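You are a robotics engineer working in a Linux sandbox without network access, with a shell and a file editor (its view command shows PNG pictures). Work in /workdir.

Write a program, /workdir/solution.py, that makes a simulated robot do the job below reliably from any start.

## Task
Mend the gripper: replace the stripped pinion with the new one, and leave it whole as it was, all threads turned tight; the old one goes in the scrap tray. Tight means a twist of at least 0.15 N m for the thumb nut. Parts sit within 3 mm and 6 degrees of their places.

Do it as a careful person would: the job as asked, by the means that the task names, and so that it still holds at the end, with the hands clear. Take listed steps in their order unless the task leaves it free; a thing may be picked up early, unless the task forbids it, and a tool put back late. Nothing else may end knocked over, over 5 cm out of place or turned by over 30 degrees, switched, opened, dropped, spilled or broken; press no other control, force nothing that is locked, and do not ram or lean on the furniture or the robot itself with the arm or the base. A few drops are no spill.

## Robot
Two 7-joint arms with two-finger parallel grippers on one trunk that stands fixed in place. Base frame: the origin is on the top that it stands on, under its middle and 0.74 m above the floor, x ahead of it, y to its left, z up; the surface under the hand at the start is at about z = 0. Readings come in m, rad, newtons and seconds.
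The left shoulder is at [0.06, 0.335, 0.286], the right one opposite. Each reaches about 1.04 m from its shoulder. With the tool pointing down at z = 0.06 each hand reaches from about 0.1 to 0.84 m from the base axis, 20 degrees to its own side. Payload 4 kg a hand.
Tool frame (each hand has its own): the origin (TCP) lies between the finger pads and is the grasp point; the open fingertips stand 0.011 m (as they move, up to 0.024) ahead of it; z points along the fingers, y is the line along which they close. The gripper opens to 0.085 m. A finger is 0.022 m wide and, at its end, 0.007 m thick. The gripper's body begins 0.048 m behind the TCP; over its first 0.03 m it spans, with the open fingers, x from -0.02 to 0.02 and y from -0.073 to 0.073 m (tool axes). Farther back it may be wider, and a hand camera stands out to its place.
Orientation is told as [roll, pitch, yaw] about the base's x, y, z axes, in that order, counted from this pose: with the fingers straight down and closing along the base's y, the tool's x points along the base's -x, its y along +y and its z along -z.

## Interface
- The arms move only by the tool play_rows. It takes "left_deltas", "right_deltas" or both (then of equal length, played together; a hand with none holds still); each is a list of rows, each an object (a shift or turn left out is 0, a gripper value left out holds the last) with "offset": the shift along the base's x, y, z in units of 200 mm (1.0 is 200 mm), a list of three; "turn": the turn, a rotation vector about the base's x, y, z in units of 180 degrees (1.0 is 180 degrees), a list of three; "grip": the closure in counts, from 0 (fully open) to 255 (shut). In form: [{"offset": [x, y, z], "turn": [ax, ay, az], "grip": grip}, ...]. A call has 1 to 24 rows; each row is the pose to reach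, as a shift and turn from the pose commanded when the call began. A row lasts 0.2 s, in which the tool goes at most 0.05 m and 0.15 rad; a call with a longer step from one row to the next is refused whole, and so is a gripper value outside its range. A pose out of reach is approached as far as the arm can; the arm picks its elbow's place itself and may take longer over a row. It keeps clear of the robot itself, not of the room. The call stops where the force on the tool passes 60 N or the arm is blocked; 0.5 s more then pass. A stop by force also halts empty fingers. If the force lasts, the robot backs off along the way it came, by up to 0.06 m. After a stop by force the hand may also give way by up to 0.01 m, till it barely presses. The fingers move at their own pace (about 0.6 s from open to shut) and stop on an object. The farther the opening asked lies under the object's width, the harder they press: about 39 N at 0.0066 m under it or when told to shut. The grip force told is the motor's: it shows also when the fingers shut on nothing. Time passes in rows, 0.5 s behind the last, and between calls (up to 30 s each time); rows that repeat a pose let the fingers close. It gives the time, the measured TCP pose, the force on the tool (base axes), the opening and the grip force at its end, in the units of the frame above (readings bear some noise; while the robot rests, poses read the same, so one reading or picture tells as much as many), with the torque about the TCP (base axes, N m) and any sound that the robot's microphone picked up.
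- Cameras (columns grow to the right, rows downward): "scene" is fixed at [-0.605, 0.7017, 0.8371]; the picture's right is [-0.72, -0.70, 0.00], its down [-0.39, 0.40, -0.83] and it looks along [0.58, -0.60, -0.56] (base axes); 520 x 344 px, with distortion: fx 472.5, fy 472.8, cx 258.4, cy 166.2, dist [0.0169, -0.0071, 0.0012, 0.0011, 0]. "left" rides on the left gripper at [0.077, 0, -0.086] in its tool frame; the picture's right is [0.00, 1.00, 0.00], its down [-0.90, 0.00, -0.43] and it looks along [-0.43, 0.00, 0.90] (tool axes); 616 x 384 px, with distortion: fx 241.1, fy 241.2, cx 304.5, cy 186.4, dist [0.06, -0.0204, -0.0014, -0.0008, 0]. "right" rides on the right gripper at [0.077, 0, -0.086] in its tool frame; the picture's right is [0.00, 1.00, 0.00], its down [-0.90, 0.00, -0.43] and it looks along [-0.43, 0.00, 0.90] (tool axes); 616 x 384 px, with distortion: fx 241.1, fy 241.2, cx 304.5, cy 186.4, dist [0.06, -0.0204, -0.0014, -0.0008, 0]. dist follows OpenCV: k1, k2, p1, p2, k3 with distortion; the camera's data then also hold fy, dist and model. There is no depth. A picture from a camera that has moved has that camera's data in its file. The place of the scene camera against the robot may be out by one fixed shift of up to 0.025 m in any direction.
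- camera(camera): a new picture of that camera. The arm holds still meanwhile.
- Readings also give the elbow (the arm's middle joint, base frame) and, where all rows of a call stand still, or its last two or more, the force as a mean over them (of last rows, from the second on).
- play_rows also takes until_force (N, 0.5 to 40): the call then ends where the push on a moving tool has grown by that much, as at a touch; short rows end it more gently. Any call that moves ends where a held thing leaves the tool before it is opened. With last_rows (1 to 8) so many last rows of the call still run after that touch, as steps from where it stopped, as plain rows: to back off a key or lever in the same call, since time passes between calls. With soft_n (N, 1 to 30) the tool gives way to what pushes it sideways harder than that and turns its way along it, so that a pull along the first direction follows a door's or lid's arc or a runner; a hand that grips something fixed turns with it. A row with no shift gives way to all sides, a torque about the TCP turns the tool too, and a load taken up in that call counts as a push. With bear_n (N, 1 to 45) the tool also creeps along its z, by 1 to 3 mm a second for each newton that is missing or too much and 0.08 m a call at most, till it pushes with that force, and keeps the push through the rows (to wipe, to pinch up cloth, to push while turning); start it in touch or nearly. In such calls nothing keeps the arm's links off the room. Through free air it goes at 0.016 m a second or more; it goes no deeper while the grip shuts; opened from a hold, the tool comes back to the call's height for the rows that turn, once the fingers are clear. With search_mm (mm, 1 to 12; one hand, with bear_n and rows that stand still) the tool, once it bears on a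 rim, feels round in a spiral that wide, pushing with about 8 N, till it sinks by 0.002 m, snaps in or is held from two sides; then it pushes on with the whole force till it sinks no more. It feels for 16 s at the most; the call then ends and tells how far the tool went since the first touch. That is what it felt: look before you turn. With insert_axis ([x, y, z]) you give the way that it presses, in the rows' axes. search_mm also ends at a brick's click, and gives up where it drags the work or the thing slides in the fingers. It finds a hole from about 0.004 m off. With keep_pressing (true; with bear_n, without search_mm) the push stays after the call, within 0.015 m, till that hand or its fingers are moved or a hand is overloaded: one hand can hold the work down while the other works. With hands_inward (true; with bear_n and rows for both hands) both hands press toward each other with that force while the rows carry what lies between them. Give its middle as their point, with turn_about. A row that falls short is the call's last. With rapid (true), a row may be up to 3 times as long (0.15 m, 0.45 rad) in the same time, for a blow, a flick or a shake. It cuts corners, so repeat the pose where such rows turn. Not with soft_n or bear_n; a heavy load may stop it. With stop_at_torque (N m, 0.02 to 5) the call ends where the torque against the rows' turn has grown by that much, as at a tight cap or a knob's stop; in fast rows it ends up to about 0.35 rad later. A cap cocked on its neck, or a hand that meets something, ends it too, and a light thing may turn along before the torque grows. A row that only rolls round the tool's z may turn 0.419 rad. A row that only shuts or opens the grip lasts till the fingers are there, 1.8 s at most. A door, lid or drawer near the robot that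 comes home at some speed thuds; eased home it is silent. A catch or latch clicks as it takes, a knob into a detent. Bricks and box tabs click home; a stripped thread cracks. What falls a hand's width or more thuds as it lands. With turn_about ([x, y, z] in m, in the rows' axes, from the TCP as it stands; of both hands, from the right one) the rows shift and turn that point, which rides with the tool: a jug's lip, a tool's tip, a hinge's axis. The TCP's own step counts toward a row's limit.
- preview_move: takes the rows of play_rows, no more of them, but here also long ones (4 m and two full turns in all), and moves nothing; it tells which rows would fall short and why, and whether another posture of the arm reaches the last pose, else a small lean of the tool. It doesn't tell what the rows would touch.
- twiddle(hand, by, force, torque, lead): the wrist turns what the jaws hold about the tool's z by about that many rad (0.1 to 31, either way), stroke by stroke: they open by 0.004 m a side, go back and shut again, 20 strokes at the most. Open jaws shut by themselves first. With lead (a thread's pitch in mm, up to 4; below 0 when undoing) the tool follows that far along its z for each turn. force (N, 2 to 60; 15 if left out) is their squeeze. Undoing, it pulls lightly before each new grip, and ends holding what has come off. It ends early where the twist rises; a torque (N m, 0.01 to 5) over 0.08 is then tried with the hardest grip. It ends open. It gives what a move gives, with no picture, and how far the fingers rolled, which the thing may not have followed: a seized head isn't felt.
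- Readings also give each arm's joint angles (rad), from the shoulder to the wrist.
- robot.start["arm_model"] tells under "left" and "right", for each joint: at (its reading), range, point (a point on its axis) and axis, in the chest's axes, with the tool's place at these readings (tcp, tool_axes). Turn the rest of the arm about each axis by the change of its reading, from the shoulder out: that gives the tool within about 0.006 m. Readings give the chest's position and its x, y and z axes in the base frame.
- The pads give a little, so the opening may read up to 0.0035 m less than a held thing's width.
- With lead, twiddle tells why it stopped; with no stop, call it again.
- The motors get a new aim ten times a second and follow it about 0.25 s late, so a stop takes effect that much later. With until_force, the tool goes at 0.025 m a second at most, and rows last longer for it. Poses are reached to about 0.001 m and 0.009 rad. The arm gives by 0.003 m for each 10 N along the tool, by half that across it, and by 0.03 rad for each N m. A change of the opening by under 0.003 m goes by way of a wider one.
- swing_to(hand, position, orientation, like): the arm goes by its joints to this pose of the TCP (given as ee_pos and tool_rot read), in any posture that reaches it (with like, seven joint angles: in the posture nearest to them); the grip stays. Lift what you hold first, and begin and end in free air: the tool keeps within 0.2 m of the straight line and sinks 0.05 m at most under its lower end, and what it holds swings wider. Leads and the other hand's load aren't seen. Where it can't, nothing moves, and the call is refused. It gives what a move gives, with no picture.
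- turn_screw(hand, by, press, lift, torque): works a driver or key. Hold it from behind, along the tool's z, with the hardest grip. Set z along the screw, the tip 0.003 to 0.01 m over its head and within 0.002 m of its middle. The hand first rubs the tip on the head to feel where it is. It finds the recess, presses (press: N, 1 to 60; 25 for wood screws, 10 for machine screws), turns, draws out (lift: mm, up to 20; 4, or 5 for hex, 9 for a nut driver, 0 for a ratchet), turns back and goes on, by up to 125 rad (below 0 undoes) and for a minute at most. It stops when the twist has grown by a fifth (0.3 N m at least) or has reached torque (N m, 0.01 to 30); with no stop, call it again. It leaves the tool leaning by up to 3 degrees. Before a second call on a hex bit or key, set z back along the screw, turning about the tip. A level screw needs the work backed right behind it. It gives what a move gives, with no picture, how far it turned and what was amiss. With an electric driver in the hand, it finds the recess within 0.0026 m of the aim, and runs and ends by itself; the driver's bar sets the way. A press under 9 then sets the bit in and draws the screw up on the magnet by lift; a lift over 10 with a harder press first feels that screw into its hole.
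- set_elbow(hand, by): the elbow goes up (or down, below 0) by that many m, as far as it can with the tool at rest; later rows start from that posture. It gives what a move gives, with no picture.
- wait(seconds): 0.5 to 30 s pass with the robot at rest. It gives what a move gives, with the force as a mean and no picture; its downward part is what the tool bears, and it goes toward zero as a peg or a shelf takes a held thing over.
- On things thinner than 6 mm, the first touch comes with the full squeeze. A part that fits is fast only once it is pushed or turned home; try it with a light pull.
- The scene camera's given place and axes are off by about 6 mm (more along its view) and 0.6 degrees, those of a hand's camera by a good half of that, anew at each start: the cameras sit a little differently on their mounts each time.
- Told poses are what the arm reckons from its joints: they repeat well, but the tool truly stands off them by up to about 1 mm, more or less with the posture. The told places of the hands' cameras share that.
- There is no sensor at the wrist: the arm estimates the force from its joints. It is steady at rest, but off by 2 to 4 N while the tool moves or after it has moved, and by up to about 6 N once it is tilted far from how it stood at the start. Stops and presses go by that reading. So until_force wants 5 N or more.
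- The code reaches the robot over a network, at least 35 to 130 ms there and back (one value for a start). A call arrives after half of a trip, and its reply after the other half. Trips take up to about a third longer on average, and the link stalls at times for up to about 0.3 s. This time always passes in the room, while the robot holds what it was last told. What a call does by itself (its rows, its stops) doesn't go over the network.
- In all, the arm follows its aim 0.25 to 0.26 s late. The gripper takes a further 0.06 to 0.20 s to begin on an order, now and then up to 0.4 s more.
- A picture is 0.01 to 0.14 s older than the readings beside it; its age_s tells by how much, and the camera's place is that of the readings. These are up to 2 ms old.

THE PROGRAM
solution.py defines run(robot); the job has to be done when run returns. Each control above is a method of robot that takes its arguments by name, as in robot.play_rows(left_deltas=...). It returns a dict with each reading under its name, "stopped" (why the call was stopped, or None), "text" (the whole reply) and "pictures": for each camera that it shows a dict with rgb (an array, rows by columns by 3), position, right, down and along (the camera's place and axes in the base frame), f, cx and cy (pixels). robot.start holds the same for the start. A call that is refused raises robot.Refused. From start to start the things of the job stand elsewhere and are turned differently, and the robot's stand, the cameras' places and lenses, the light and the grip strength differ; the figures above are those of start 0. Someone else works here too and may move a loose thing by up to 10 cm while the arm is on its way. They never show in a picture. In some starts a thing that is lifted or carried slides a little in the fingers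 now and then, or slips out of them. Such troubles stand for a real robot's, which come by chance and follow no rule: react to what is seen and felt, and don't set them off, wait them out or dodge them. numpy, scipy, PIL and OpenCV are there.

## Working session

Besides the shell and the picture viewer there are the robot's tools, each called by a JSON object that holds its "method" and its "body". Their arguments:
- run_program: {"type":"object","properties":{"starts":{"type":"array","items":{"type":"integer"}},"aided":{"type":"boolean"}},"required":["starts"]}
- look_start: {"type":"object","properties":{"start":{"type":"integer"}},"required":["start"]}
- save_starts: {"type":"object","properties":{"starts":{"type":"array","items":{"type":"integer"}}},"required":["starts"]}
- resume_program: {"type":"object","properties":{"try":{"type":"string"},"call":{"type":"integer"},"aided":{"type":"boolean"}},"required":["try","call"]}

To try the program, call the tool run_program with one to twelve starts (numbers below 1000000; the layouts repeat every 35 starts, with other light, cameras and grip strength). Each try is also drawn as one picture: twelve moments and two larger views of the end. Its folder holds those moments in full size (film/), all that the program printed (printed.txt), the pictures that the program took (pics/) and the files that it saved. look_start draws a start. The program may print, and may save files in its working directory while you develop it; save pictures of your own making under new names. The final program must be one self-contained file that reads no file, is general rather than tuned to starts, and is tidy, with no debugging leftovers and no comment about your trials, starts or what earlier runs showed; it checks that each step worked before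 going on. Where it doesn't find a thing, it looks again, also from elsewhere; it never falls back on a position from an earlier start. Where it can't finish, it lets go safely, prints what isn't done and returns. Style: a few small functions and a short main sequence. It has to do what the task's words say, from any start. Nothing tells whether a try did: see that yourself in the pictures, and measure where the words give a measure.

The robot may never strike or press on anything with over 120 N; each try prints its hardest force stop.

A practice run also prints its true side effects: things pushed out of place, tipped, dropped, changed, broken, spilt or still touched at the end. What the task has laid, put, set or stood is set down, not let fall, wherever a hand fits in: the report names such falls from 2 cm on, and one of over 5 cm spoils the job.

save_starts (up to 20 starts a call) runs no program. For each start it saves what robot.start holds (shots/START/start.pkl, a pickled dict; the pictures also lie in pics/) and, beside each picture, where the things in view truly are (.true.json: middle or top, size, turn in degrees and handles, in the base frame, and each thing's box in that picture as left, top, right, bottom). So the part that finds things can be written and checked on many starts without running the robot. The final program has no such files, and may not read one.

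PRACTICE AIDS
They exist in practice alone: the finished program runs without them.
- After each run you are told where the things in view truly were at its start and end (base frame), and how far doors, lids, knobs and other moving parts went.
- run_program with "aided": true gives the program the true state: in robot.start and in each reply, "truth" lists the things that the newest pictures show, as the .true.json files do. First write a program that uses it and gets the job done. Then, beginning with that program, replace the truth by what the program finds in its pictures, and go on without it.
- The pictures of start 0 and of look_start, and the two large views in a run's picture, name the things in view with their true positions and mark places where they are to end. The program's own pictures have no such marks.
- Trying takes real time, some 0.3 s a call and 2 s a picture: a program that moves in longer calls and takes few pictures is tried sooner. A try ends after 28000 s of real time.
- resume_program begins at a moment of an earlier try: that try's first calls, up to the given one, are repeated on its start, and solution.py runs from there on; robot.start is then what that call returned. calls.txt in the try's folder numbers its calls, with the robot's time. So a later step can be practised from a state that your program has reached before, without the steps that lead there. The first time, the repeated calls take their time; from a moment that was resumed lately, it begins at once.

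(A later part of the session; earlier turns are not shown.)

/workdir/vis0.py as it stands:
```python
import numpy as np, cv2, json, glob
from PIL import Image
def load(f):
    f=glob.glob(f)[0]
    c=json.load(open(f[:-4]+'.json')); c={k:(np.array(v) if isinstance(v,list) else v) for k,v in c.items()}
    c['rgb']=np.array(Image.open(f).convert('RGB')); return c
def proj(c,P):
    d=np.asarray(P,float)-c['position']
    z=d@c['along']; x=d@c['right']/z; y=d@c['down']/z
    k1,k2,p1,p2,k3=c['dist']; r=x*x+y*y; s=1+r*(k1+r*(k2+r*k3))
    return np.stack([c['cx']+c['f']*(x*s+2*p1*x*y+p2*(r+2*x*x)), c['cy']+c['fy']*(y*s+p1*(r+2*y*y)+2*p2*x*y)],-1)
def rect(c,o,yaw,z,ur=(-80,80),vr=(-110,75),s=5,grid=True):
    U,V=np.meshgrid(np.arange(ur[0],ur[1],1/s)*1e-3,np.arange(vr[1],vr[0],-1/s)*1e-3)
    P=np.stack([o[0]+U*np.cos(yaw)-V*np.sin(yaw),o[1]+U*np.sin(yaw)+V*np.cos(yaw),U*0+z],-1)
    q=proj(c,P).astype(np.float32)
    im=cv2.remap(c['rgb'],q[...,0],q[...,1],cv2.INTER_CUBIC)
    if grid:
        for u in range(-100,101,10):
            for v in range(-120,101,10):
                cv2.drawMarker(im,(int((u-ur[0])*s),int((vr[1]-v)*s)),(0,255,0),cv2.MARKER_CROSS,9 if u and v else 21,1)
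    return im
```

```bash
cd /workdir && ls && wc -l src/* && cat src/a_base.py src/b_shapes.py src/c_vision.py
```

```text
ba.py
data.py
e1.py
e10.py
e11.py
e12.py
e13.py
e2.py
e3.py
e4.py
e5.py
e6.py
e7.py
e8.py
e9.py
kin.py
lib0.py
mont.py
pics
pre.py
runs
shots
solution.py
src
start0
sv.py
t.py
tab.py
v.py
vis0.py
   82 src/a_base.py
   83 src/b_shapes.py
  169 src/c_vision.py
   99 src/d_room.py
  105 src/e_kin.py
  182 src/f_arm.py
  109 src/g_plan.py
  829 total
"""Replace the stripped pinion of a small rack-and-pinion gripper with the new one.

Lengths are in metres and angles in radians, in the robot's base frame unless said otherwise.
"""
import copy
from collections import namedtuple

import cv2
import numpy as np
from scipy.spatial.transform import Rotation

X, Y, Z = np.eye(3)
TOOL_DOWN = np.diag([-1.0, 1.0, -1.0])


class Setback(Exception):
    """A step did not work out."""


class Dropped(Setback):
    def __init__(self, thing):
        super().__init__(f"the {thing.name} slipped out of the fingers")
        self.thing = thing


class Pose(namedtuple("Pose", "p R")):
    """A place p and the matrix R whose columns are the axes."""

    def __matmul__(self, other):
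        return Pose(self.at(other.p), self.R @ other.R)

    def at(self, local):
        return self.p + np.asarray(local) @ self.R.T

    def inverse(self):
        return Pose(-self.p @ self.R, self.R.T)

    def shifted(self, by):
        return Pose(self.p + by, self.R)

    def turned(self, by):
        return Pose(self.p, spin(by) @ self.R)

    def nudged(self, step):
        return self.shifted(step[:3]).turned(step[3:])

    def towards(self, other, share):
        return self.nudged(share * self.step_to(other))

    def step_to(self, other):
        return np.r_[other.p - self.p, Rotation.from_matrix(other.R @ self.R.T).as_rotvec()]

    @property
    def yaw(self):
        return np.arctan2(self.R[1, 0] - self.R[0, 1], self.R[0, 0] + self.R[1, 1])


def spin(vector):
    return Rotation.from_rotvec(vector).as_matrix()


def upright(p, yaw=0.0):
    return Pose(np.array(p, float), spin(yaw * Z))


def length(vectors):
    return np.linalg.norm(vectors, axis=-1)


def unit(vectors):
    return vectors / (length(vectors)[..., None] + 1e-12)


def wrapped(angle, period=2 * np.pi):
    return (angle + period / 2) % period - period / 2


def fingertip(opening):
    """How far the fingertips stand ahead of the TCP."""
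    return np.sqrt(0.0571 ** 2 - (opening / 2 - 0.0049) ** 2) - 0.0333


# ------------------------------------------------------------------ outlines of the things

# Points along an outline: on the upper and the lower rim of its wall, with the wall's normal.
Outline = namedtuple("Outline", "upper lower normal")


def joined(*outlines):
    return Outline(*map(np.concatenate, zip(*outlines)))


def wall(corners, low, high, gap=2.5):
    """The outline along corners (mm), which run anticlockwise round the material."""
    pieces = []
    for a, b in zip(corners, corners[1:]):
        a, b = np.r_[a, 0.0], np.r_[b, 0.0]
        count = max(1, round(length(b - a) / gap))
        points = a + (np.arange(count)[:, None] + 0.5) / count * (b - a)
        normals = np.tile(unit(np.cross(b - a, Z)), (count, 1))
        pieces.append(Outline((points + high * Z) / 1000, (points + low * Z) / 1000, normals))
    return joined(*pieces)


def box(x, y, low, high, gap=2.5):
    return wall([(-x, -y), (x, -y), (x, y), (-x, y), (-x, -y)], low, high, gap)


def ring(radius, low, high, count=36):
    """The outline of a cylinder (mm); that of a hole if the radius is negative."""
    angles = np.arange(count) * 2 * np.pi / count
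    normals = np.c_[np.cos(angles), np.sin(angles), np.zeros(count)]
    return Outline((radius * normals + high * Z) / 1000, (radius * normals + low * Z) / 1000, normals)


def teeth():
    flanks = []
    for k in range(12):
        corners = np.array([(13.5, -2.0), (17.3, -0.7), (17.3, 0.7), (13.5, 2.0)])
        flanks.append(wall(list(corners @ spin(k * np.pi / 6 * Z)[:2, :2].T), 10, 10, gap=2))
    return joined(*flanks)


def pads(opening):
    """The edges of the finger pads that the hand's camera sees against the background."""
    tip, near, far, pieces = fingertip(opening) + 0.0006, 0.0087, -0.0107, []
    for side in (-1, 1):
        inner, outer = side * opening / 2, side * (opening / 2 + 0.0082)
        for a, b, normal, count in (
                ((near, inner + side * 0.0025, tip), (near, outer - side * 0.001, tip), Z, 14),
                ((near - 0.004, inner, tip), (far + 0.004, inner, tip), -side * Y, 14),
                ((far, inner, tip - 0.004), (far, inner, tip - 0.033), -side * Y, 24),
                ((near, outer, tip - 0.001), (near, outer, tip - 0.006), side * Y, 8)):
            points = np.linspace(a, b, count)
            pieces.append(Outline(points, points, np.tile(normal, (count, 1))))
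    return joined(*pieces)


# The gripper's frame lies on the table under the axle; its racks slide along x and point to -y.
BODY = joined(wall([(-69.9, 25), (-69.9, -49.85), (-58, -49.85)], 0, 20),
              wall([(58, -49.85), (69.9, -49.85), (69.9, 25)], 0, 20),
              wall([(69.9, 26), (69.9, 33.95), (28, 33.95)], 0, 31.3),
              wall([(-28, 33.95), (-69.9, 33.95), (-69.9, 26)], 0, 31.3))
LONG_RACK = wall([(-55, 25), (-55, -48), (-27, -48), (-27, -97), (-17, -97), (-17, -38), (-44.5, -38),
                  (-44.5, 18)], 20, 30, gap=4)
SHORT_RACK = wall([(44.5, -26), (44.5, -38), (17, -38), (17, -97), (27, -97), (27, -48), (55, -48),
                   (55, -18)], 20, 30, gap=4)

# A thing shows as a patch of `colour` of radius `patch` about its point `heart`, lies within
# `radius`, looks the same after a turn by `period`, and has a rough and a fine set of outlines.
Thing = namedtuple("Thing", "name colour heart patch radius period rough fine")
GRIPPER = Thing("gripper", "red", (0, -0.035, 0.03), 0.06, 0.1, 2 * np.pi,
                [("red", joined(LONG_RACK, SHORT_RACK)), ("pale", BODY)], [("pale", BODY)])
TRAY = Thing("scrap tray", "yellow", (0, 0, 0.015), 0.045, 0.085, np.pi,
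             [("yellow", box(64, 49, 0, 30, gap=6))], [("yellow", box(64, 49, 0, 30, gap=6))])
COVER = Thing("cover", "teal", (0, 0, 0.009), 0.022, 0.05, np.pi,
              [("teal", box(43, 23, 0, 9))], [("teal", box(43, 23, 0, 9, gap=1.5))])
NUT = Thing("thumb nut", "dark", (0, 0, 0.008), 0.011, 0.017, 0.0,
            [("dark", ring(12, 0, 14))], [("dark", ring(11.9, 0, 14, 60))])
NEW_PINION = Thing("new pinion", "pale", (0, 0, 0.012), 0.014, 0.022, np.pi / 6,
                   [("pale", ring(15, 2, 14))], [("pale", teeth()), ("pale", ring(-2.9, 24, 24))])
OLD_PINION = NEW_PINION._replace(name="old pinion", colour="tan", rough=[("tan", ring(15, 2, 14))],
                                 fine=[("tan", teeth()), ("tan", ring(-2.9, 24, 24))])


# ------------------------------------------------------------------ pictures

# Colours once a picture is balanced on the table's blue, and the mixes of red, green and blue
# in which each kind of thing stands out from what lies round it.
COLOURS = {"table": (0.42, 0.655, 0.945), "pale": (1.0, 1.0, 1.0), "red": (0.95, 0.3, 0.23),
           "teal": (0.45, 0.66, 0.8), "yellow": (1.1, 0.88, 0.16), "tan": (0.75, 0.6, 0.33)}
MIXES = {"pale": (1.8, 0, -0.8), "red": (1.3, -1.3, 0), "teal": (0, 9.0, -6.24), "yellow": (0, 1, -1),
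         "tan": (1.2, 0, -1.2), "dark": (-0.45, -0.45, -0.45)}


class View:
    """A picture with its camera, whose pose may be in `doubt` by so many metres."""

    def __init__(self, picture, doubt=0.0):
        axes = np.column_stack([picture[k] for k in ("right", "down", "along")])
        self.told = Pose(np.array(picture["position"], float), Rotation.from_matrix(axes).as_matrix())
        self.camera, self.doubt = self.told, doubt
        self.focal = np.array([picture["f"], picture["fy"]])
        self.centre = np.array([picture["cx"], picture["cy"]])
        self.dist = picture["dist"]
        rgb = np.asarray(picture["rgb"], np.float32)
        blue = rgb[(rgb[..., 2] > 1.5 * rgb[..., 0] + 10) & (rgb[..., 2] > 1.2 * rgb[..., 1])]
        table = np.median(blue, axis=0) if len(blue) > 1500 else np.array([77, 119, 168])
        self.rgb = (rgb * COLOURS["table"] / table).astype(np.float32)
        self.open = np.ones(rgb.shape[:2], np.float32)
        self.labels = self._labels()

    def _labels(self):
        rgb = cv2.GaussianBlur(self.rgb, (0, 0), 0.8)
        total = rgb.sum(2, keepdims=True) + 1e-3
        apart = [length(rgb / total - np.array(c) / sum(c)) for c in COLOURS.values()]
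        return np.where(total[..., 0] < 0.7, len(COLOURS), np.argmin(apart, axis=0))

    def mask(self, colour):
        return (self.labels == [*COLOURS, "dark"].index(colour)).astype(np.float32)

    def mix(self, colour):
        return self.rgb @ np.float32(MIXES[colour])

    def pixels(self, points):
        local = (points - self.camera.p) @ self.camera.R
        flat = np.clip(local[..., :2] / np.maximum(local[..., 2:], 1e-3), -1.6, 1.6)
        x, y = flat[..., 0], flat[..., 1]
        k1, k2, p1, p2, k3 = self.dist
        r = x * x + y * y
        scale = 1 + r * (k1 + r * (k2 + r * k3))
        bent = np.stack([x * scale + 2 * p1 * x * y + p2 * (r + 2 * x * x),
                         y * scale + 2 * p2 * x * y + p1 * (r + 2 * y * y)], -1)
        return self.centre + self.focal * bent

    def read(self, image, points):
        """The image's values where a two-dimensional array of points shows."""
        return cv2.remap(image, self.pixels(points).astype(np.float32), None, cv2.INTER_LINEAR)

    def hide(self, points):
        """Leave out the part of the picture that a convex body with these corners covers."""
        cv2.fillConvexPoly(self.open, cv2.convexHull(np.int32(self.pixels(points).round())), 0)

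    def pixel_size(self, point):
        return length(point - self.camera.p) / self.focal[0]


def silhouette(view, outline, pose):
    """Of each wall the rim that bounds the thing in this view."""
    facing = np.sum((pose.inverse().at(view.camera.p) - outline.upper) * outline.normal, axis=1) > 0
    return np.where(facing[:, None], outline.lower, outline.upper)


def edge_steps(view, image, outline, pose, reach):
    """A function that gives, for steps away from the pose, how the image drops across each edge."""
    points, normals = silhouette(view, outline, pose) @ pose.R.T, outline.normal @ pose.R.T
    shown = view.read(view.open, (pose.p + points)[None])[0] > 0.99
    points, normals = points[shown], normals[shown] * reach
    image = cv2.GaussianBlur(image, (0, 0), max(0.7, 0.5 * reach / view.pixel_size(pose.p)))

    def drops(steps):
        if len(points) == 0:
            return np.zeros((len(steps), 0))
        turns, places = spin(steps[:, 3:]).transpose(0, 2, 1), pose.p + steps[:, None, :3]
        inner, outer = (view.read(image, places + (points + side * normals) @ turns) for side in (-1, 1))
        return inner - outer
    return drops


def climb(score, spread, first=160, count=160, rounds=9):
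    """The step of highest score, by drawing ever closer samples round the best ones."""
    random = np.random.default_rng(0)
    tries = random.uniform(-1, 1, (first, len(spread))) * spread
    mean = tries[np.argmax(score(tries))]
    scatter = np.diag(spread) * (20 / first) ** (1 / np.count_nonzero(spread))
    for _ in range(rounds):
        tries = mean + random.standard_normal((count, len(scatter))) @ scatter
        best = tries[np.argsort(-score(tries))[:count // 8]]
        mean, scatter = best.mean(0), (best - mean) / np.sqrt(len(best))
    return mean


def fit(view, outlines, pose, spread, reaches=(2.5, 1.4, 0.8)):
    """Pull coloured outlines onto the picture's edges.

    `spread` bounds the shifts and turns to try, and `reaches` are in pixels. Gives the pose and
    the share of the outlines that found an edge.
    """
    spread, first = np.array(spread, float), 2500
    lever = np.mean(length(joined(*[outline for _, outline in outlines]).upper[:, :2]))
    for reach in np.array(reaches) * view.pixel_size(pose.p):
        edges = [edge_steps(view, view.mix(colour), outline, pose, reach) for colour, outline in outlines]

        def drops(steps):
            return np.hstack([edge(steps) for edge in edges])
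        step = climb(lambda steps: drops(steps).sum(1), spread, first)
        pose = pose.nudged(step)
        spread, first = np.minimum(spread, reach / np.repeat([1, lever], 3)), 160
    found = drops(step[None])[0] > 0.12
    return pose, found.sum() / max(len(found), 0.3 * sum(len(o.upper) for _, o in outlines))


def on_table(shift, turn):
    """The spread of poses of a thing that stands on the table."""
    return (shift, shift, 0, 0, 0, turn)


CELL = 0.004
GROUND = np.dstack([*np.meshgrid(np.arange(-0.5, 0.9, CELL), np.arange(-0.9, 0.9, CELL)), np.zeros((450, 350))])


def from_above(view, colour, height=0.0):
    """Where a level plane shows the colour, cell by cell."""
    return view.read(view.mask(colour) * view.open, GROUND + height * Z)


def average(image, inner, outer):
    """The mean of a map over a ring round each cell."""
    span = np.arange(-int(outer / CELL), int(outer / CELL) + 1) * CELL
    away = np.hypot(*np.meshgrid(span, span))
    kernel = ((away >= inner) & (away <= outer)).astype(np.float32)
    return cv2.filter2D(image, -1, kernel / kernel.sum())


def patches(view, thing, allowed, most=3):
    """The places that look most like the thing, with their strength."""
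    colour, table = (from_above(view, c, thing.heart[2]) for c in (thing.colour, "table"))
    rim = thing.radius + 0.003, thing.radius + 0.015
    heat = (average(colour, 0, thing.patch) - average(colour, *rim)) * (0.2 + average(table, *rim)) * allowed
    for _ in range(most):
        place, strength = GROUND.reshape(-1, 3)[heat.argmax()], heat.max()
        if strength < 0.08:
            return
        yield place, strength
        heat[length(GROUND - place) < thing.radius] = 0


def sightings(views, thing, allowed):
    """Poses at which the pictures show the thing, the most convincing first."""
    found = []
    for view in views:
        for place, strength in patches(view, thing, allowed):
            turns = np.arange(0, thing.period, 0.8) if thing.period > 1 else [0.0]
            starts = [upright(place, yaw) @ upright((0, -thing.heart[1], 0)) for yaw in turns]
            spread = on_table(0.4 * thing.patch, 0.45 * (thing.period > 1))
            reach = max(1.5, 0.003 / view.pixel_size(place))
            pose, share = max((fit(view, thing.rough, start, spread, (reach,)) for start in starts),
                              key=lambda result: result[1])
            if share > 0.6:
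                found.append((share * strength / (view.pixel_size(place) + view.doubt), pose))
    support = [sum(w for w, other in found if length(other.p - pose.p) < 0.035) + weight for weight, pose in found]
    return [found[k][1] for k in np.argsort(support)[::-1]]
```

```bash
cd /workdir && cat src/d_room.py src/e_kin.py src/f_arm.py
```

```text
# ------------------------------------------------------------------ the room

def column_gap(points, x, y, radius, top):
    out, up = length(points[..., :2] - (x, y)) - radius, points[..., 2] - top
    return np.hypot(np.maximum(out, 0), np.maximum(up, 0)) + np.minimum(np.maximum(out, up), 0)


def block_gap(points, low, high):
    out = np.maximum(low - points, points - high)
    return length(np.maximum(out, 0)) + np.minimum(out.max(-1), 0)


def robot_gaps(points):
    """Distances to the robot's mast and to the bases of its arms."""
    mast = np.minimum.reduce([column_gap(points, 0, 0, 0.025, 1.2), column_gap(points, 0, 0, 0.047, 0.1),
                              block_gap(points, (-0.11, -0.035, 0.09), (0.07, 0.035, 0.135))])
    return [mast] + [column_gap(points, 0.06, y, 0.048, 0.335) for y in (-0.33, 0.33)]


def find_leaflet(views, free, work):
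    """The leaflet's pose: a sheet with red drawings that faces the work and leans back from it."""
    face = np.array([(x, -0.0965 + 0.51 * z, z) for x in np.linspace(-0.195, 0.195, 7) for z in (0.012, 0.1, 0.2)])
    under = np.array([(x, y, 0) for x in np.linspace(-0.2, 0.2, 9) for y in (-0.085, -0.03)])
    around = np.array([(x, -0.11, 0) for x in np.linspace(-0.2, 0.2, 12)]
                      + [(x, y, 0) for x in (-0.225, 0.225) for y in (-0.09, -0.06, -0.03)])
    free = cv2.GaussianBlur(free.astype(np.float32), (0, 0), 1.5)
    maps = [(view, view.open * view.mask("pale"), view.open * cv2.GaussianBlur(view.mask("red"), (0, 0), 12))
            for view in views]

    def score(poses):
        turns = spin(poses[:, 2:] * Z).transpose(0, 2, 1)
        sheet, *ground = (poses[:, None] * (1, 1, 0) + points @ turns for points in (face, under, around))
        seen, pale, red = np.sum([[view.read(image, sheet).mean(1) for image in (view.open, *images)]
                                  for view, *images in maps], axis=0) + [[0.3], [0], [0]]
        inside, outside = (cv2.remap(free, np.float32((g - GROUND[0, 0])[..., :2] / CELL), None,
                                     cv2.INTER_LINEAR).mean(1) for g in ground)
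        facing = np.sum((poses * (1, 1, 0) - work) * turns[:, 1], axis=1) > 0
        return facing * pale / seen * np.minimum(red / seen / 0.04, 1) * (outside - 3 * inside)

    slope = np.dstack(np.gradient(cv2.GaussianBlur(free, (0, 0), 4))[::-1])
    rim = np.abs(free - 0.5) < 0.15
    back = -unit(slope[rim])
    poses = np.c_[GROUND[rim][:, :2] + 0.0965 * back, np.arctan2(-back[:, 0], back[:, 1])]
    poses = np.array([start + climb(lambda steps: score(start + steps), np.array([0.06, 0.06, 0.2]), 400)
                      for start in poses[np.argsort(-score(poses))[:240:20]]])
    best = poses[score(poses).argmax()]
    return upright([*best[:2], 0], best[2]) if score(poses).max() > 0.03 else None


class Room:
    """Where the table is free, what stands on it, and the wall behind it."""

    def __init__(self):
        self.free = np.zeros(GROUND.shape[:2], bool)
        self.leaflet = self.wall = None
        self.places, self.refused = {}, []

    def learn(self, views):
        for view in views:
            if not view.doubt:
                table = (from_above(view, "table") > 0.5).astype(np.uint8)
                self.free |= cv2.morphologyEx(table, cv2.MORPH_OPEN, np.ones((5, 5))) > 0
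        if GRIPPER.name in self.places and not self.leaflet:
            self.leaflet = find_leaflet(views, self.free, self.places[GRIPPER.name].p)
        if self.leaflet:
            table = GROUND[cv2.erode(self.free.astype(np.uint8), np.ones((11, 11))) > 0]
            backs = [spin(turn * Z) @ self.leaflet.R[:, 1] for turn in np.arange(-0.45, 0.45, 0.02)]
            back = min(backs, key=lambda way: np.ptp(table @ way))
            self.wall = back, max((table @ back).max() + 0.05, self.leaflet.p @ back + 0.12)

    def gaps(self, points):
        """Distances to everything tall."""
        gaps = robot_gaps(points)
        if self.leaflet:
            local = self.leaflet.inverse().at(points)
            slope = (local - (0, -0.0965, 0)) @ (0, -0.891, 0.454)
            gaps.append(np.maximum(block_gap(local, (-0.22, -0.1, -1), (0.22, 0.1, 0.27)), slope - 0.005))
            gaps.append(self.wall[1] - points @ self.wall[0])
        return gaps

    def low_gaps(self, points):
        """Distances to the table, the gripper and the tray."""
        gaps = [points[..., 2]]
        for name, low, high in ((GRIPPER.name, (-0.07, -0.097, -1), (0.07, 0.063, 0.045)),
                                (TRAY.name, (-0.065, -0.05, -1), (0.065, 0.05, 0.03))):
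            if name in self.places:
                gaps.append(block_gap(self.places[name].inverse().at(points), low, high))
        return gaps

    def room_at(self, skip=None):
        """For each cell, how far it is to anything that stands on the table or to the table's edge."""
        room = cv2.distanceTransform(self.free.astype(np.uint8), cv2.DIST_L2, 5) * CELL
        room = np.minimum.reduce([room, *self.gaps(GROUND + 0.04 * Z), *self.low_gaps(GROUND)[1:]])
        for name, pose in self.places.items():
            if name not in (skip, GRIPPER.name, TRAY.name):
                room = np.minimum(room, length(GROUND - pose.p) - (0.05 if name == COVER.name else 0.02))
        return room


# ------------------------------------------------------------------ the arms' postures

SIDES = {"left": 1.0, "right": -1.0}
SHOULDER, UPPER_ARM, FOREARM, HAND = np.array([0.06, 0.335, 0.286]), 0.4208, 0.3143, 0.3095
JOINT_LIMITS = np.array([3.05, 2.19, 3.05, 2.53, 3.05, 2.04, 3.05])
SWIVELS = np.linspace(-1.35, 1.35, 19)
HALF_TURN = np.diag([-1.0, -1.0, 1.0])
# Balls (x, y, z, radius) in the tool's frame that cover the hand; the first is the fingers' end.
HAND_BALLS = np.array([(0, 0, 0.012, 0.026), (0, 0.042, -0.05, 0.028), (0, -0.042, -0.05, 0.028),
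                       (0.077, 0, -0.095, 0.028), (0.055, 0, -0.165, 0.03), (-0.045, 0, -0.085, 0.025),
                       *[(0, 0, -z, 0.046) for z in (0.1, 0.15, 0.2, 0.255, 0.31)]])
RADII = np.r_[HAND_BALLS[:, 3], np.full(13, 0.046)]


def zyz_angles(turns, flip_beyond):
    first, last = np.arctan2(turns[:, 1, 2], turns[:, 0, 2]), np.arctan2(turns[:, 2, 1], -turns[:, 2, 0])
    angles = np.c_[first, np.arccos(np.clip(turns[:, 2, 2], -1, 1)), last]
    flip = np.any(np.abs(angles) > flip_beyond, axis=1, keepdims=True)
    return np.where(flip, wrapped(angles * (1, -1, 1) + (np.pi, 0, np.pi)), angles)


def postures(hand, tool):
    """Joint angles that reach the pose, one row for each swivel of the elbow; None if out of reach."""
    mirror = np.array([1, SIDES[hand], 1])
    axes = tool.R * np.outer(mirror, mirror)
    reach = tool.p * mirror - HAND * axes[:, 2] - SHOULDER
    span = length(reach)
    if not 0.15 < span < UPPER_ARM + FOREARM - 0.002:
        return None
    ahead = reach / span
    out = unit(np.cross(Z, ahead))
    bend = np.outer(np.cos(SWIVELS), np.cross(ahead, out)) + np.outer(np.sin(SWIVELS), out)
    along = (UPPER_ARM ** 2 - FOREARM ** 2 + span ** 2) / (2 * span)
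    elbow = along * ahead + np.sqrt(UPPER_ARM ** 2 - along ** 2) * bend
    upper, fore, hinge = unit(elbow), unit(reach - elbow), np.cross(bend, ahead)
    shoulder = zyz_angles(np.stack([np.cross(hinge, upper), hinge, upper], 2), (9, 9, np.pi / 2))
    wrist = zyz_angles(np.stack([np.cross(hinge, fore), hinge, fore], 1) @ axes @ HALF_TURN, (2.2, 9, 9))
    return np.c_[shoulder * (-1, 1, 1), np.arccos(np.sum(upper * fore, 1)), wrist]


def balls(hand, joints):
    """The middles of the balls that cover hand and arm, for each row of joint angles."""
    upper = Rotation.from_euler("ZYZ", joints[:, :3] * (-1, 1, 1)).as_matrix()
    fore = upper @ spin(joints[:, 3:4] * Y)
    tool = fore @ Rotation.from_euler("ZYZ", joints[:, 4:]).as_matrix() @ HALF_TURN
    upper, fore = UPPER_ARM * upper[:, None, :, 2], FOREARM * fore[:, None, :, 2]
    points = np.hstack([upper + fore + (HAND_BALLS[:, :3] + HAND * Z) @ tool.transpose(0, 2, 1),
                        upper + fore * np.linspace(0, 0.85, 7)[:, None], upper * np.linspace(0.4, 0.9, 6)[:, None]])
    return (SHOULDER + points) * (1, SIDES[hand], 1)


def strains(room, hand, joints):
    """How near each posture is to obstacles and joint limits: each that is met adds one."""
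    points = balls(hand, joints)
    gaps = [(gap - RADII).min(1) / 0.016 for gap in room.gaps(points)]
    gaps += [(gap - RADII)[:, 1:].min(1) / 0.008 for gap in room.low_gaps(points)]
    slack = np.c_[JOINT_LIMITS - np.abs(joints), joints[:, 3] - 0.1] / 0.11
    return np.exp(-np.maximum(np.c_[np.transpose(gaps), slack], -6)).sum(1)


def best_posture(room, hand, tool):
    """The least strain with which the hand reaches the pose, and the joint angles for it."""
    joints = postures(hand, tool)
    if joints is None:
        return 999.0, None
    cost = strains(room, hand, joints) + 0.1 * SWIVELS ** 2 + 0.025 * joints[:, 6] ** 2
    return cost.min(), joints[cost.argmin()]


def strain(room, hand, *tools):
    return max(best_posture(room, hand, tool)[0] for tool in tools)


def between(start, end, pace, turn_pace):
    """Poses in even steps from just after start to end."""
    step = start.step_to(end)
    count = int(np.ceil(max(length(step[:3]) / pace, length(step[3:]) / turn_pace, 1)))
    return [start.nudged(step * k / count) for k in range(1, count + 1)]


def path_strain(room, hand, corners, limit=999.0):
    worst = 0.0
    for start, end in zip(corners, corners[1:]):
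        for tool in between(start, end, 0.04, 0.35):
            worst = max(worst, strain(room, hand, tool))
            if worst > limit:
                return worst
    return worst


def pointing_down(p, yaw, tilt=0.0):
    """The tool's pose at p; a tilt raises the camera's side of the hand."""
    return Pose(np.array(p, float), spin(yaw * Z) @ spin(tilt * Y) @ TOOL_DOWN)


def heading(tool):
    return np.arctan2(-tool.R[0, 1], tool.R[1, 1])


def facing_out(hand, p):
    """The pose at p, pointing down, at which the wrist is in the middle of its range."""
    away = p - SHOULDER * (1, SIDES[hand], 1)
    return pointing_down(p, np.arctan2(away[1], away[0]) + np.pi)


# ------------------------------------------------------------------ moving an arm

HIGH = 0.37        # the TCP's height for swings, over everything on the table
EASY = 0.9         # a strain up to which a pose needs no second thought


def backed(tool, by):
    return tool.shifted(-by * tool.R[:, 2])


def corners_of(x, y, z):
    return np.array([(a, b, c) for a in x for b in y for c in z])


class Arm:
    """One arm with its gripper and camera."""

    def __init__(self, robot, hand, room):
        self.robot, self.hand, self.room, self.reply = robot, hand, room, robot.start
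        self.pose = self.measured()
        self.held = None
        self.mounts, self.lens = [], None

    def reading(self, name):
        return self.reply[f"{self.hand}_{name}"]

    def measured(self):
        turn = Rotation.from_euler("xyz", self.reading("tool_rot")).as_matrix()
        return Pose(np.array(self.reading("ee_pos")), turn @ TOOL_DOWN)

    @property
    def opening(self):
        return self.reading("gripper_width")

    @property
    def joints(self):
        return np.array(self.reading("joint angles"))

    def call(self, control, aim=None, **arguments):
        """Run a control and keep track of the commanded pose. Gives the reason of a stop, if any."""
        try:
            self.reply = getattr(self.robot, control)(**arguments)
        except self.robot.Refused as refusal:
            raise Setback(f"{control} was refused: {refusal}")
        stop = self.reply["stopped"] or next((key for key in self.reply if "out of reach" in key), "")
        self.pose = self.measured()
        if aim and not stop and length(aim.p - self.pose.p) < 0.002:
            self.pose = aim.towards(self.pose, 0.25)
        return stop

    def rows(self, tools):
        steps = [self.pose.step_to(tool) for tool in tools]
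        return [{"offset": list(step[:3] / 0.2), "turn": list(step[3:] / np.pi)} for step in steps]

    def play(self, tools, closure=None, **options):
        rows = [row if closure is None else dict(row, grip=closure) for row in self.rows(tools)]
        stop = self.call("play_rows", tools[-1], **{f"{self.hand}_deltas": rows}, **options)
        self.check_hold()
        return stop

    def check_hold(self):
        if self.held and self.opening < self.held.width - 0.005:
            held, self.held = self.held, None
            raise Dropped(held.thing)

    def move(self, *corners, pace=0.04):
        tools = [tool for start, end in zip((self.pose, *corners), corners)
                 for tool in between(start, end, pace, 0.13)]
        for first in range(0, len(tools), 24):
            stop = self.play(tools[first:first + 24])
            if stop:
                raise Setback(f"the {self.hand} arm was stopped: {stop}")

    def feel(self, goal, force=6):
        """Go to the goal slowly, or until the tool meets something. Gives the distance left."""
        self.play(between(self.pose, goal, 0.005, 0.1)[:24], until_force=force)
        return (goal.p - self.pose.p) @ goal.R[:, 2]

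    def open(self, width):
        self.held = None
        self.play([self.pose], closure=int(np.clip(round(255 * (1 - width / 0.085)), 0, 255)))

    def grasp(self, hold):
        self.play([self.pose], closure=255)
        if abs(self.opening - hold.width) > 0.003:
            raise Setback(f"the fingers missed the {hold.thing.name}")
        self.held = hold

    def reaches(self, corners):
        reply = self.robot.preview_move(**{f"{self.hand}_deltas": self.rows(corners)})
        return not any("would fall short" in key for key in reply)

    def routes(self, goal):
        """Ways to the goal, the short ones first."""
        yield [goal]
        middle = self.pose.towards(goal, 0.5)
        middle = middle.shifted(Z * (max(self.pose.p[2], goal.p[2]) - middle.p[2]))
        shifts = corners_of(*[(0, -0.07, 0.07, -0.15, 0.15)] * 2, (0, 0.06, 0.14))
        for shift in sorted(shifts, key=lambda shift: length(shift * (1, 1, 2))):
            yield [middle.shifted(shift), goal]
            yield [facing_out(self.hand, middle.p + shift), goal]

    def travel(self, goal):
        """Go to a pose clear of the table: low and direct if possible, else over the top."""
        limit = max(EASY, strain(self.room, self.hand, self.pose, goal) + 0.3)
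        if self.pose.p[2] < HIGH - 0.03:
            clear = (route for route in self.routes(goal)
                     if path_strain(self.room, self.hand, [self.pose, *route], limit) <= limit)
            for _, route in zip(range(6), clear):
                if self.reaches(route):
                    return self.move(*route, pace=0.03 if self.held else 0.04)
        self.swing(self.perch(goal), best_posture(self.room, self.hand, goal)[1])
        if not self.reaches([goal]):
            self.room.refused.append((self.hand, goal))
            raise Setback(f"the {self.hand} arm cannot reach {goal.p.round(2)}")
        self.move(goal)

    def perch(self, tool):
        """A high pose with a clear straight way to this one."""
        best, least = None, np.inf
        for shift in corners_of(*[(0, -0.08, 0.08, -0.17, 0.17)] * 2, [max(0, HIGH - tool.p[2])]):
            for high in (tool.shifted(shift), pointing_down(tool.p + shift, heading(tool))):
                extra = 2 * length(shift[:2])
                cost = extra + strain(self.room, self.hand, high)
                cost += path_strain(self.room, self.hand, [tool, high], least - cost)
                if cost < least:
                    best, least = high, cost
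        return best

    def swing(self, goal, near=None):
        """Rise, then swing to a high pose, in an easy posture that is not far from `near`."""
        if self.pose.p[2] < HIGH - 0.01:
            self.move(self.perch(self.pose))
        joints = postures(self.hand, goal)
        if joints is None:
            raise Setback(f"the {self.hand} arm cannot reach {goal.p.round(2)}")
        bias = SWIVELS ** 2 if near is None else np.sum((joints - near)[:, [0, 2]] ** 2, axis=1)
        like = joints[np.argmin(strains(self.room, self.hand, joints) + 0.2 * bias)]
        angles = Rotation.from_matrix(goal.R @ TOOL_DOWN).as_euler("xyz")
        stop = self.call("swing_to", goal, hand=self.hand, position=list(goal.p), orientation=list(angles),
                         like=list(like))
        self.check_hold()
        if stop:
            raise Setback(f"the {self.hand} arm was stopped: {stop}")

    def look(self, picture=None):
        view = View(picture or self.robot.camera(camera=self.hand)["pictures"][self.hand])
        self.mounts.append(self.measured().inverse() @ view.told)
        view.open[350:] = 0
        self.correct(view)
        return view

    def correct(self, view):
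        """Put the camera where the fingers show it to be, and leave the hand out of the picture."""
        if self.lens is None:
            return
        first = self.mounts[0]
        mount = first.nudged(np.mean([first.step_to(mount) for mount in self.mounts], axis=0))
        view.tool = view.told @ mount.inverse()
        view.camera = view.tool @ self.lens
        half, tip = self.opening / 2, fingertip(self.opening)
        for side in (-1, 1):
            pad = corners_of((-0.013, 0.011), side * (half + np.array([-0.001, 0.01])), (tip + 0.002, tip - 0.04))
            links = corners_of((-0.02, 0.02), side * (half + np.array([0, 0.035])), (tip - 0.04, -0.065))
            view.hide(view.tool.at(pad))
            view.hide(view.tool.at(np.vstack([links, [(0.005, side * (half + 0.013), tip)]])))
        if self.held:
            view.hide((view.tool @ self.held.tool.inverse()).at(self.held.hull))

    def calibrate(self, views):
        """Find where the camera sits on the hand from pictures of its open fingers."""
        blend = copy.copy(views[0])
        blend.rgb, blend.camera = np.mean([view.rgb for view in views], axis=0), self.mounts[0]
        blend.open = np.ones_like(blend.open)
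        outline = [("dark", pads(self.opening))]
        seen, _ = fit(blend, outline, upright((0, 0, 0)), (0.009, 0.009, 0.012, 0, 0, 0), (3, 1.5))
        seen, share = fit(blend, outline, seen, (0.001, 0.001, 0.001, 0, 0, 0.015), (1.4, 0.8))
        self.lens = seen.inverse() @ self.mounts[0] if share > 0.4 else self.mounts[0]
        for view in views:
            self.correct(view)
```

```bash
cd /workdir && cat src/g_plan.py pre.py data.py v.py tab.py
```

```text
# ------------------------------------------------------------------ choosing hand, grip and place

STUDS = (-0.027, 0.027)
NUT_SEAT, COVER_SEAT, PINION_SEAT, STUD_TOP = 0.040, 0.031, 0.020, 0.048
ANY_TURN = np.arange(12) * np.pi / 6
TILTS = (0.0, 0.25, -0.25, 0.5, -0.5, 0.75, 1.0)

# A way to hold a thing: the tool's pose in the thing's frame, the width between the fingers and
# the corners of a box round the thing.
Hold = namedtuple("Hold", "thing tool tilt width hull")
# A place for a thing, with the turns about the upright that are as good.
Site = namedtuple("Site", "pose turns")
# Who moves a thing, held how, from which pose to which.
Plan = namedtuple("Plan", "cost hand hold source goal")


def holds(thing, tilts):
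    width, tips, size = {NUT.name: (0.0238, 0.0048, (0.014, 0.014, 0.016)),
                         COVER.name: (0.0456, 0.0022, (0.046, 0.025, 0.011))
                         }.get(thing.name, (0.0181, 0.012, (0.02, 0.02, 0.025)))
    hull = corners_of((-size[0], size[0]), (-size[1], size[1]), (-0.002, size[2]))
    found = []
    for tilt in tilts:
        for yaw in (0, np.pi) if thing is COVER else (0,):
            corner = -np.clip(tilt / 0.5, -1, 1) * 0.007
            tool = pointing_down(Z * (tips + (0.0105 - abs(corner)) * abs(np.sin(tilt))), yaw, tilt)
            found.append(Hold(thing, tool.shifted(-tool.R @ (corner, 0, fingertip(width))), tilt, width, hull))
    return found


def ease(room, site, options):
    """For each hand and hold: the least strain at the site, and the thing's pose that goes with it."""
    def cost(hand, hold, pose):
        tool = pose @ hold.tool
        refused = sum(hand == h and length(tool.step_to(other) / np.repeat([0.12, 0.4], 3)) < 1
                      for h, other in room.refused)
        return strain(room, hand, tool, backed(tool, 0.07)) + 0.4 * abs(hold.tilt) + 2 * refused

    poses = [site.pose.turned(turn * Z) for turn in site.turns]
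    return [min(((cost(hand, hold, pose), pose) for pose in poses), key=lambda pair: pair[0])
            for hand, hold in options]


def plans(room, thing, source, goals, tilts=(0.0,), hands=tuple(SIDES)):
    """For each goal, the best way to move the thing there from its source."""
    options = [(hand, hold) for hand in hands for hold in holds(thing, tilts)]
    starts = ease(room, source, options)
    least = min(cost for cost, _ in starts)
    options, starts = zip(*[pair for pair in zip(options, starts) if pair[1][0] < least + 3])
    return [min((Plan(max(start[0], end[0]) + 0.2 * (start[0] + end[0]), *option, start[1], end[1])
                 for option, start, end in zip(options, starts, ease(room, goal, options))), key=cost_of)
            for goal in goals]


def cost_of(plan):
    return plan.cost


def resting_places(room, thing, hand, most=5):
    """Free places near the gripper at which that hand works easily, the best first."""
    places, space = GROUND[::4, ::4].reshape(-1, 3), room.room_at(thing.name)[::4, ::4].ravel() - thing.radius
    cost = np.exp(-np.maximum(space - 0.012, -0.04) / 0.014) + 2 * length(places - room.places[GRIPPER.name].p)
    near = np.argsort(cost)[:200]
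    places, cost = places[near], cost[near]
    cost += [min(strain(room, hand, facing_out(hand, p + 0.04 * Z).turned(turn * Z)) for turn in (0, -1.2, 1.2))
             for p in places]
    found = []
    for place in places[np.argsort(cost)]:
        if len(found) < most and all(length(place - site.pose.p) > 0.05 for site in found):
            found.append(Site(upright(place), ANY_TURN))
    return found


def look_pose(gripper, turn):
    """From here the hand's camera sees the whole gripper, and the fingers close across its cover."""
    tool = gripper @ pointing_down(0.115 * Z, turn)
    return tool.shifted(-0.033 * tool.R[:, 0])


def stance(room, hand):
    """The strain of working on the gripper with this hand, and from which of its two ends."""
    gripper = room.places[GRIPPER.name]
    return min((strain(room, hand, look_pose(gripper, turn), gripper @ pointing_down(0.055 * Z, turn))
                + max(sweep(room, hand, gripper.at((x, 0, 0.068)))[0] for x in STUDS), turn)
               for turn in (0.0, np.pi))


def sweep(room, hand, place):
    """The strain of the easiest half turn of the wrist at this place, and the yaw of its middle."""
    yaws = np.arange(16) * np.pi / 8
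    each = np.array([strain(room, hand, pointing_down(place, yaw)) for yaw in yaws])
    worst = np.max([np.roll(each, k) for k in range(-4, 5)], axis=0)
    return worst.min(), yaws[worst.argmin()]


def rest_pose(room, hand, joints):
    """Where an idle arm waits: out to its side, as far as the room allows."""
    def cost(azimuth):
        tool = out_at(azimuth)
        there, posture = best_posture(room, hand, tool)
        way = strains(room, hand, np.linspace(joints, posture, 12)).max()
        return there + way + 0.5 * abs(azimuth - np.pi / 2)

    def out_at(azimuth):
        place = SHOULDER * (1, 1, 0) + 0.28 * spin(azimuth * Z) @ X + 0.42 * Z
        return facing_out(hand, place * (1, SIDES[hand], 1))
    return out_at(min(np.arange(-1.2, 2.5, 0.2), key=cost))


import glob
exec(''.join(open(f).read() for f in sorted(glob.glob('/workdir/src/[a-y]_*.py'))))
import pickle,time,json
from PIL import Image
from mont import mont
from vis0 import load
np.set_printoptions(precision=2,suppress=True,linewidth=220)
def rot(rpy): return Rotation.from_euler('xyz', rpy).as_matrix() @ TOOL_DOWN
def draw(v,rgb,pts,box=None,s=3,gamma=.7):
    im=cv2.resize((255*(rgb/255.)**gamma).astype(np.uint8),None,fx=s,fy=s,interpolation=cv2.INTER_CUBIC)
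    for p in v.pixels(pts): cv2.circle(im,tuple(((p+.5)*s-.5).round().astype(int)),1,(0,255,0),-1)
    if box is not None:
        x0,y0,x1,y1=[max(0,int(b*s)) for b in box]; im=im[y0:y1,x0:x1]
    return im
from scipy.ndimage import map_coordinates
def offsets(v,img,P,N,rng=3.0):
    """sub-pixel edge positions: returns (pixel found, pixel normal, strength); tangent taken from N's perpendicular is supplied by caller"""
    q=v.pixels(P); n=N
    t=np.arange(-rng,rng+.01,.1)
    S=q[:,None]+t[None,:,None]*n[:,None]
    g=cv2.GaussianBlur(img,(0,0),.7)
    val=map_coordinates(g,[S[...,1],S[...,0]],order=3,mode='nearest')
    d=-np.gradient(val,.1,axis=1); k=d.argmax(1)
    return q+t[k][:,None]*n,d.max(1)*((k>0)&(k<len(t)-1))
from data import survey,SURV
NOM=Pose(np.array([.0768,0,-.0862]),np.column_stack([Y,unit(np.array([-.9025,0,-.4307])),unit(np.array([-.4307,0,.9025]))]))
def calibrated(s):
    L,T=survey(s); V=[]
    for h in ('left','right'):
        vs=[View(p) for n,p in L if n==h]
        m=View([p for n,p in L if n==h][0]); m.rgb=np.mean([v.rgb for v in vs],0); m.camera=NOM
        P,q=fit(m,[('dark',pads(.0852))],upright((0,0,0)),(.009,.009,.012,0,0,0),(3,1.5))
        P,q=fit(m,[('dark',pads(.0852))],P,(.001,.001,.001,0,0,.015),(1.4,.8))
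        for v in vs:
            v.camera=v.told@NOM.inverse()@P.inverse()@NOM
            v.open[(np.arange(384)[:,None]>225)&(np.abs(np.arange(616)-305)>45)]=0; v.open[355:]=0
        V+=vs
    return V+[View(p,.01) for n,p in L if n=='scene'],T
def tpose(t): return upright([*(t.get('centre') or t.get('top'))[:2],0],np.radians(t['yaw']))
def saved_room(s):
    room=Room(); room.free,L,room.wall,P=pickle.load(open(f'pics/room{s}.pkl','rb')); room.leaflet=Pose(*L); room.places={k:Pose(*v) for k,v in P.items()}
    return room
from vis0 import *
import pickle,os
def survey(s):
    d=(glob.glob(f'runs/016_start{s}')+glob.glob(f'runs/017_start{s}'))[0]
    fs=sorted(glob.glob(d+'/pics/*.png'))
    T={}
    for t in pickle.load(open(d+'/truth.pkl','rb')): T.setdefault(t['name'],t)
    return [(f.split('_')[-1][:-4],load(f)) for f in fs],T
SURV=[0,2,4,7,9,11,12,13,15,17,19,20,21,23,25,27,28,30,31,34]
from mont import *
import glob,sys
d=sys.argv[1]; sel=sys.argv[2] if len(sys.argv)>2 else '3:'; n=int(sys.argv[3]) if len(sys.argv)>3 else 2
sc=float(sys.argv[4]) if len(sys.argv)>4 else 1
fs=sorted(glob.glob(glob.glob(f'runs/{d}*')[0]+'/pics/*.png'))
fs=eval(f'fs[{sel}]') if ':' in sel else [fs[int(i)] for i in sel.split(',')]
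ims=[]
for f in fs:
    im=np.array(Image.open(f).convert('RGB'))
    if len(sys.argv)>5:
        x0,y0,x1,y1=map(int,sys.argv[5].split(',')); im=im[y0:y1,x0:x1]
    im=cv2.resize(im,None,fx=sc,fy=sc,interpolation=cv2.INTER_CUBIC if sc>1 else cv2.INTER_AREA)
    cv2.putText(im,f.split('/')[-1][:-4],(3,14),0,0.5,(255,255,0),1); ims.append(im)
Image.fromarray(mont(ims,n)).save('pics/a.png'); print(len(fs))
import json,pickle,glob,numpy as np
for s in range(35):
    th={}
    for c in ['scene','left','right']:
        for t in json.load(open(f'shots/{s}/pics/000_{c}.true.json'))['things']:
            th.setdefault(t['name'],t)
    d=pickle.load(open(f'shots/{s}/start.pkl','rb'))
    def f(n):
        if n not in th: return f'{n[:6]}:none'
        t=th[n]; c=t.get('centre',t.get('top'))
        return f"{n[:6]}:({c[0]:.3f},{c[1]:.3f},{c[2]:.3f}) {t['yaw']:.0f}"
    print(s,*[f(n) for n in ['window cover','new pinion','scrap tray','leaflet']], [ (n,th[n]['centre'][:2]) for n in th if n not in ['gripper body','short rack finger','long rack finger','new pinion','window cover','thumb nut','stripped pinion','scrap tray','leaflet']], 'L',d['left_ee_pos'],'R',d['right_ee_pos'], d['pictures']['scene']['position'])
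```

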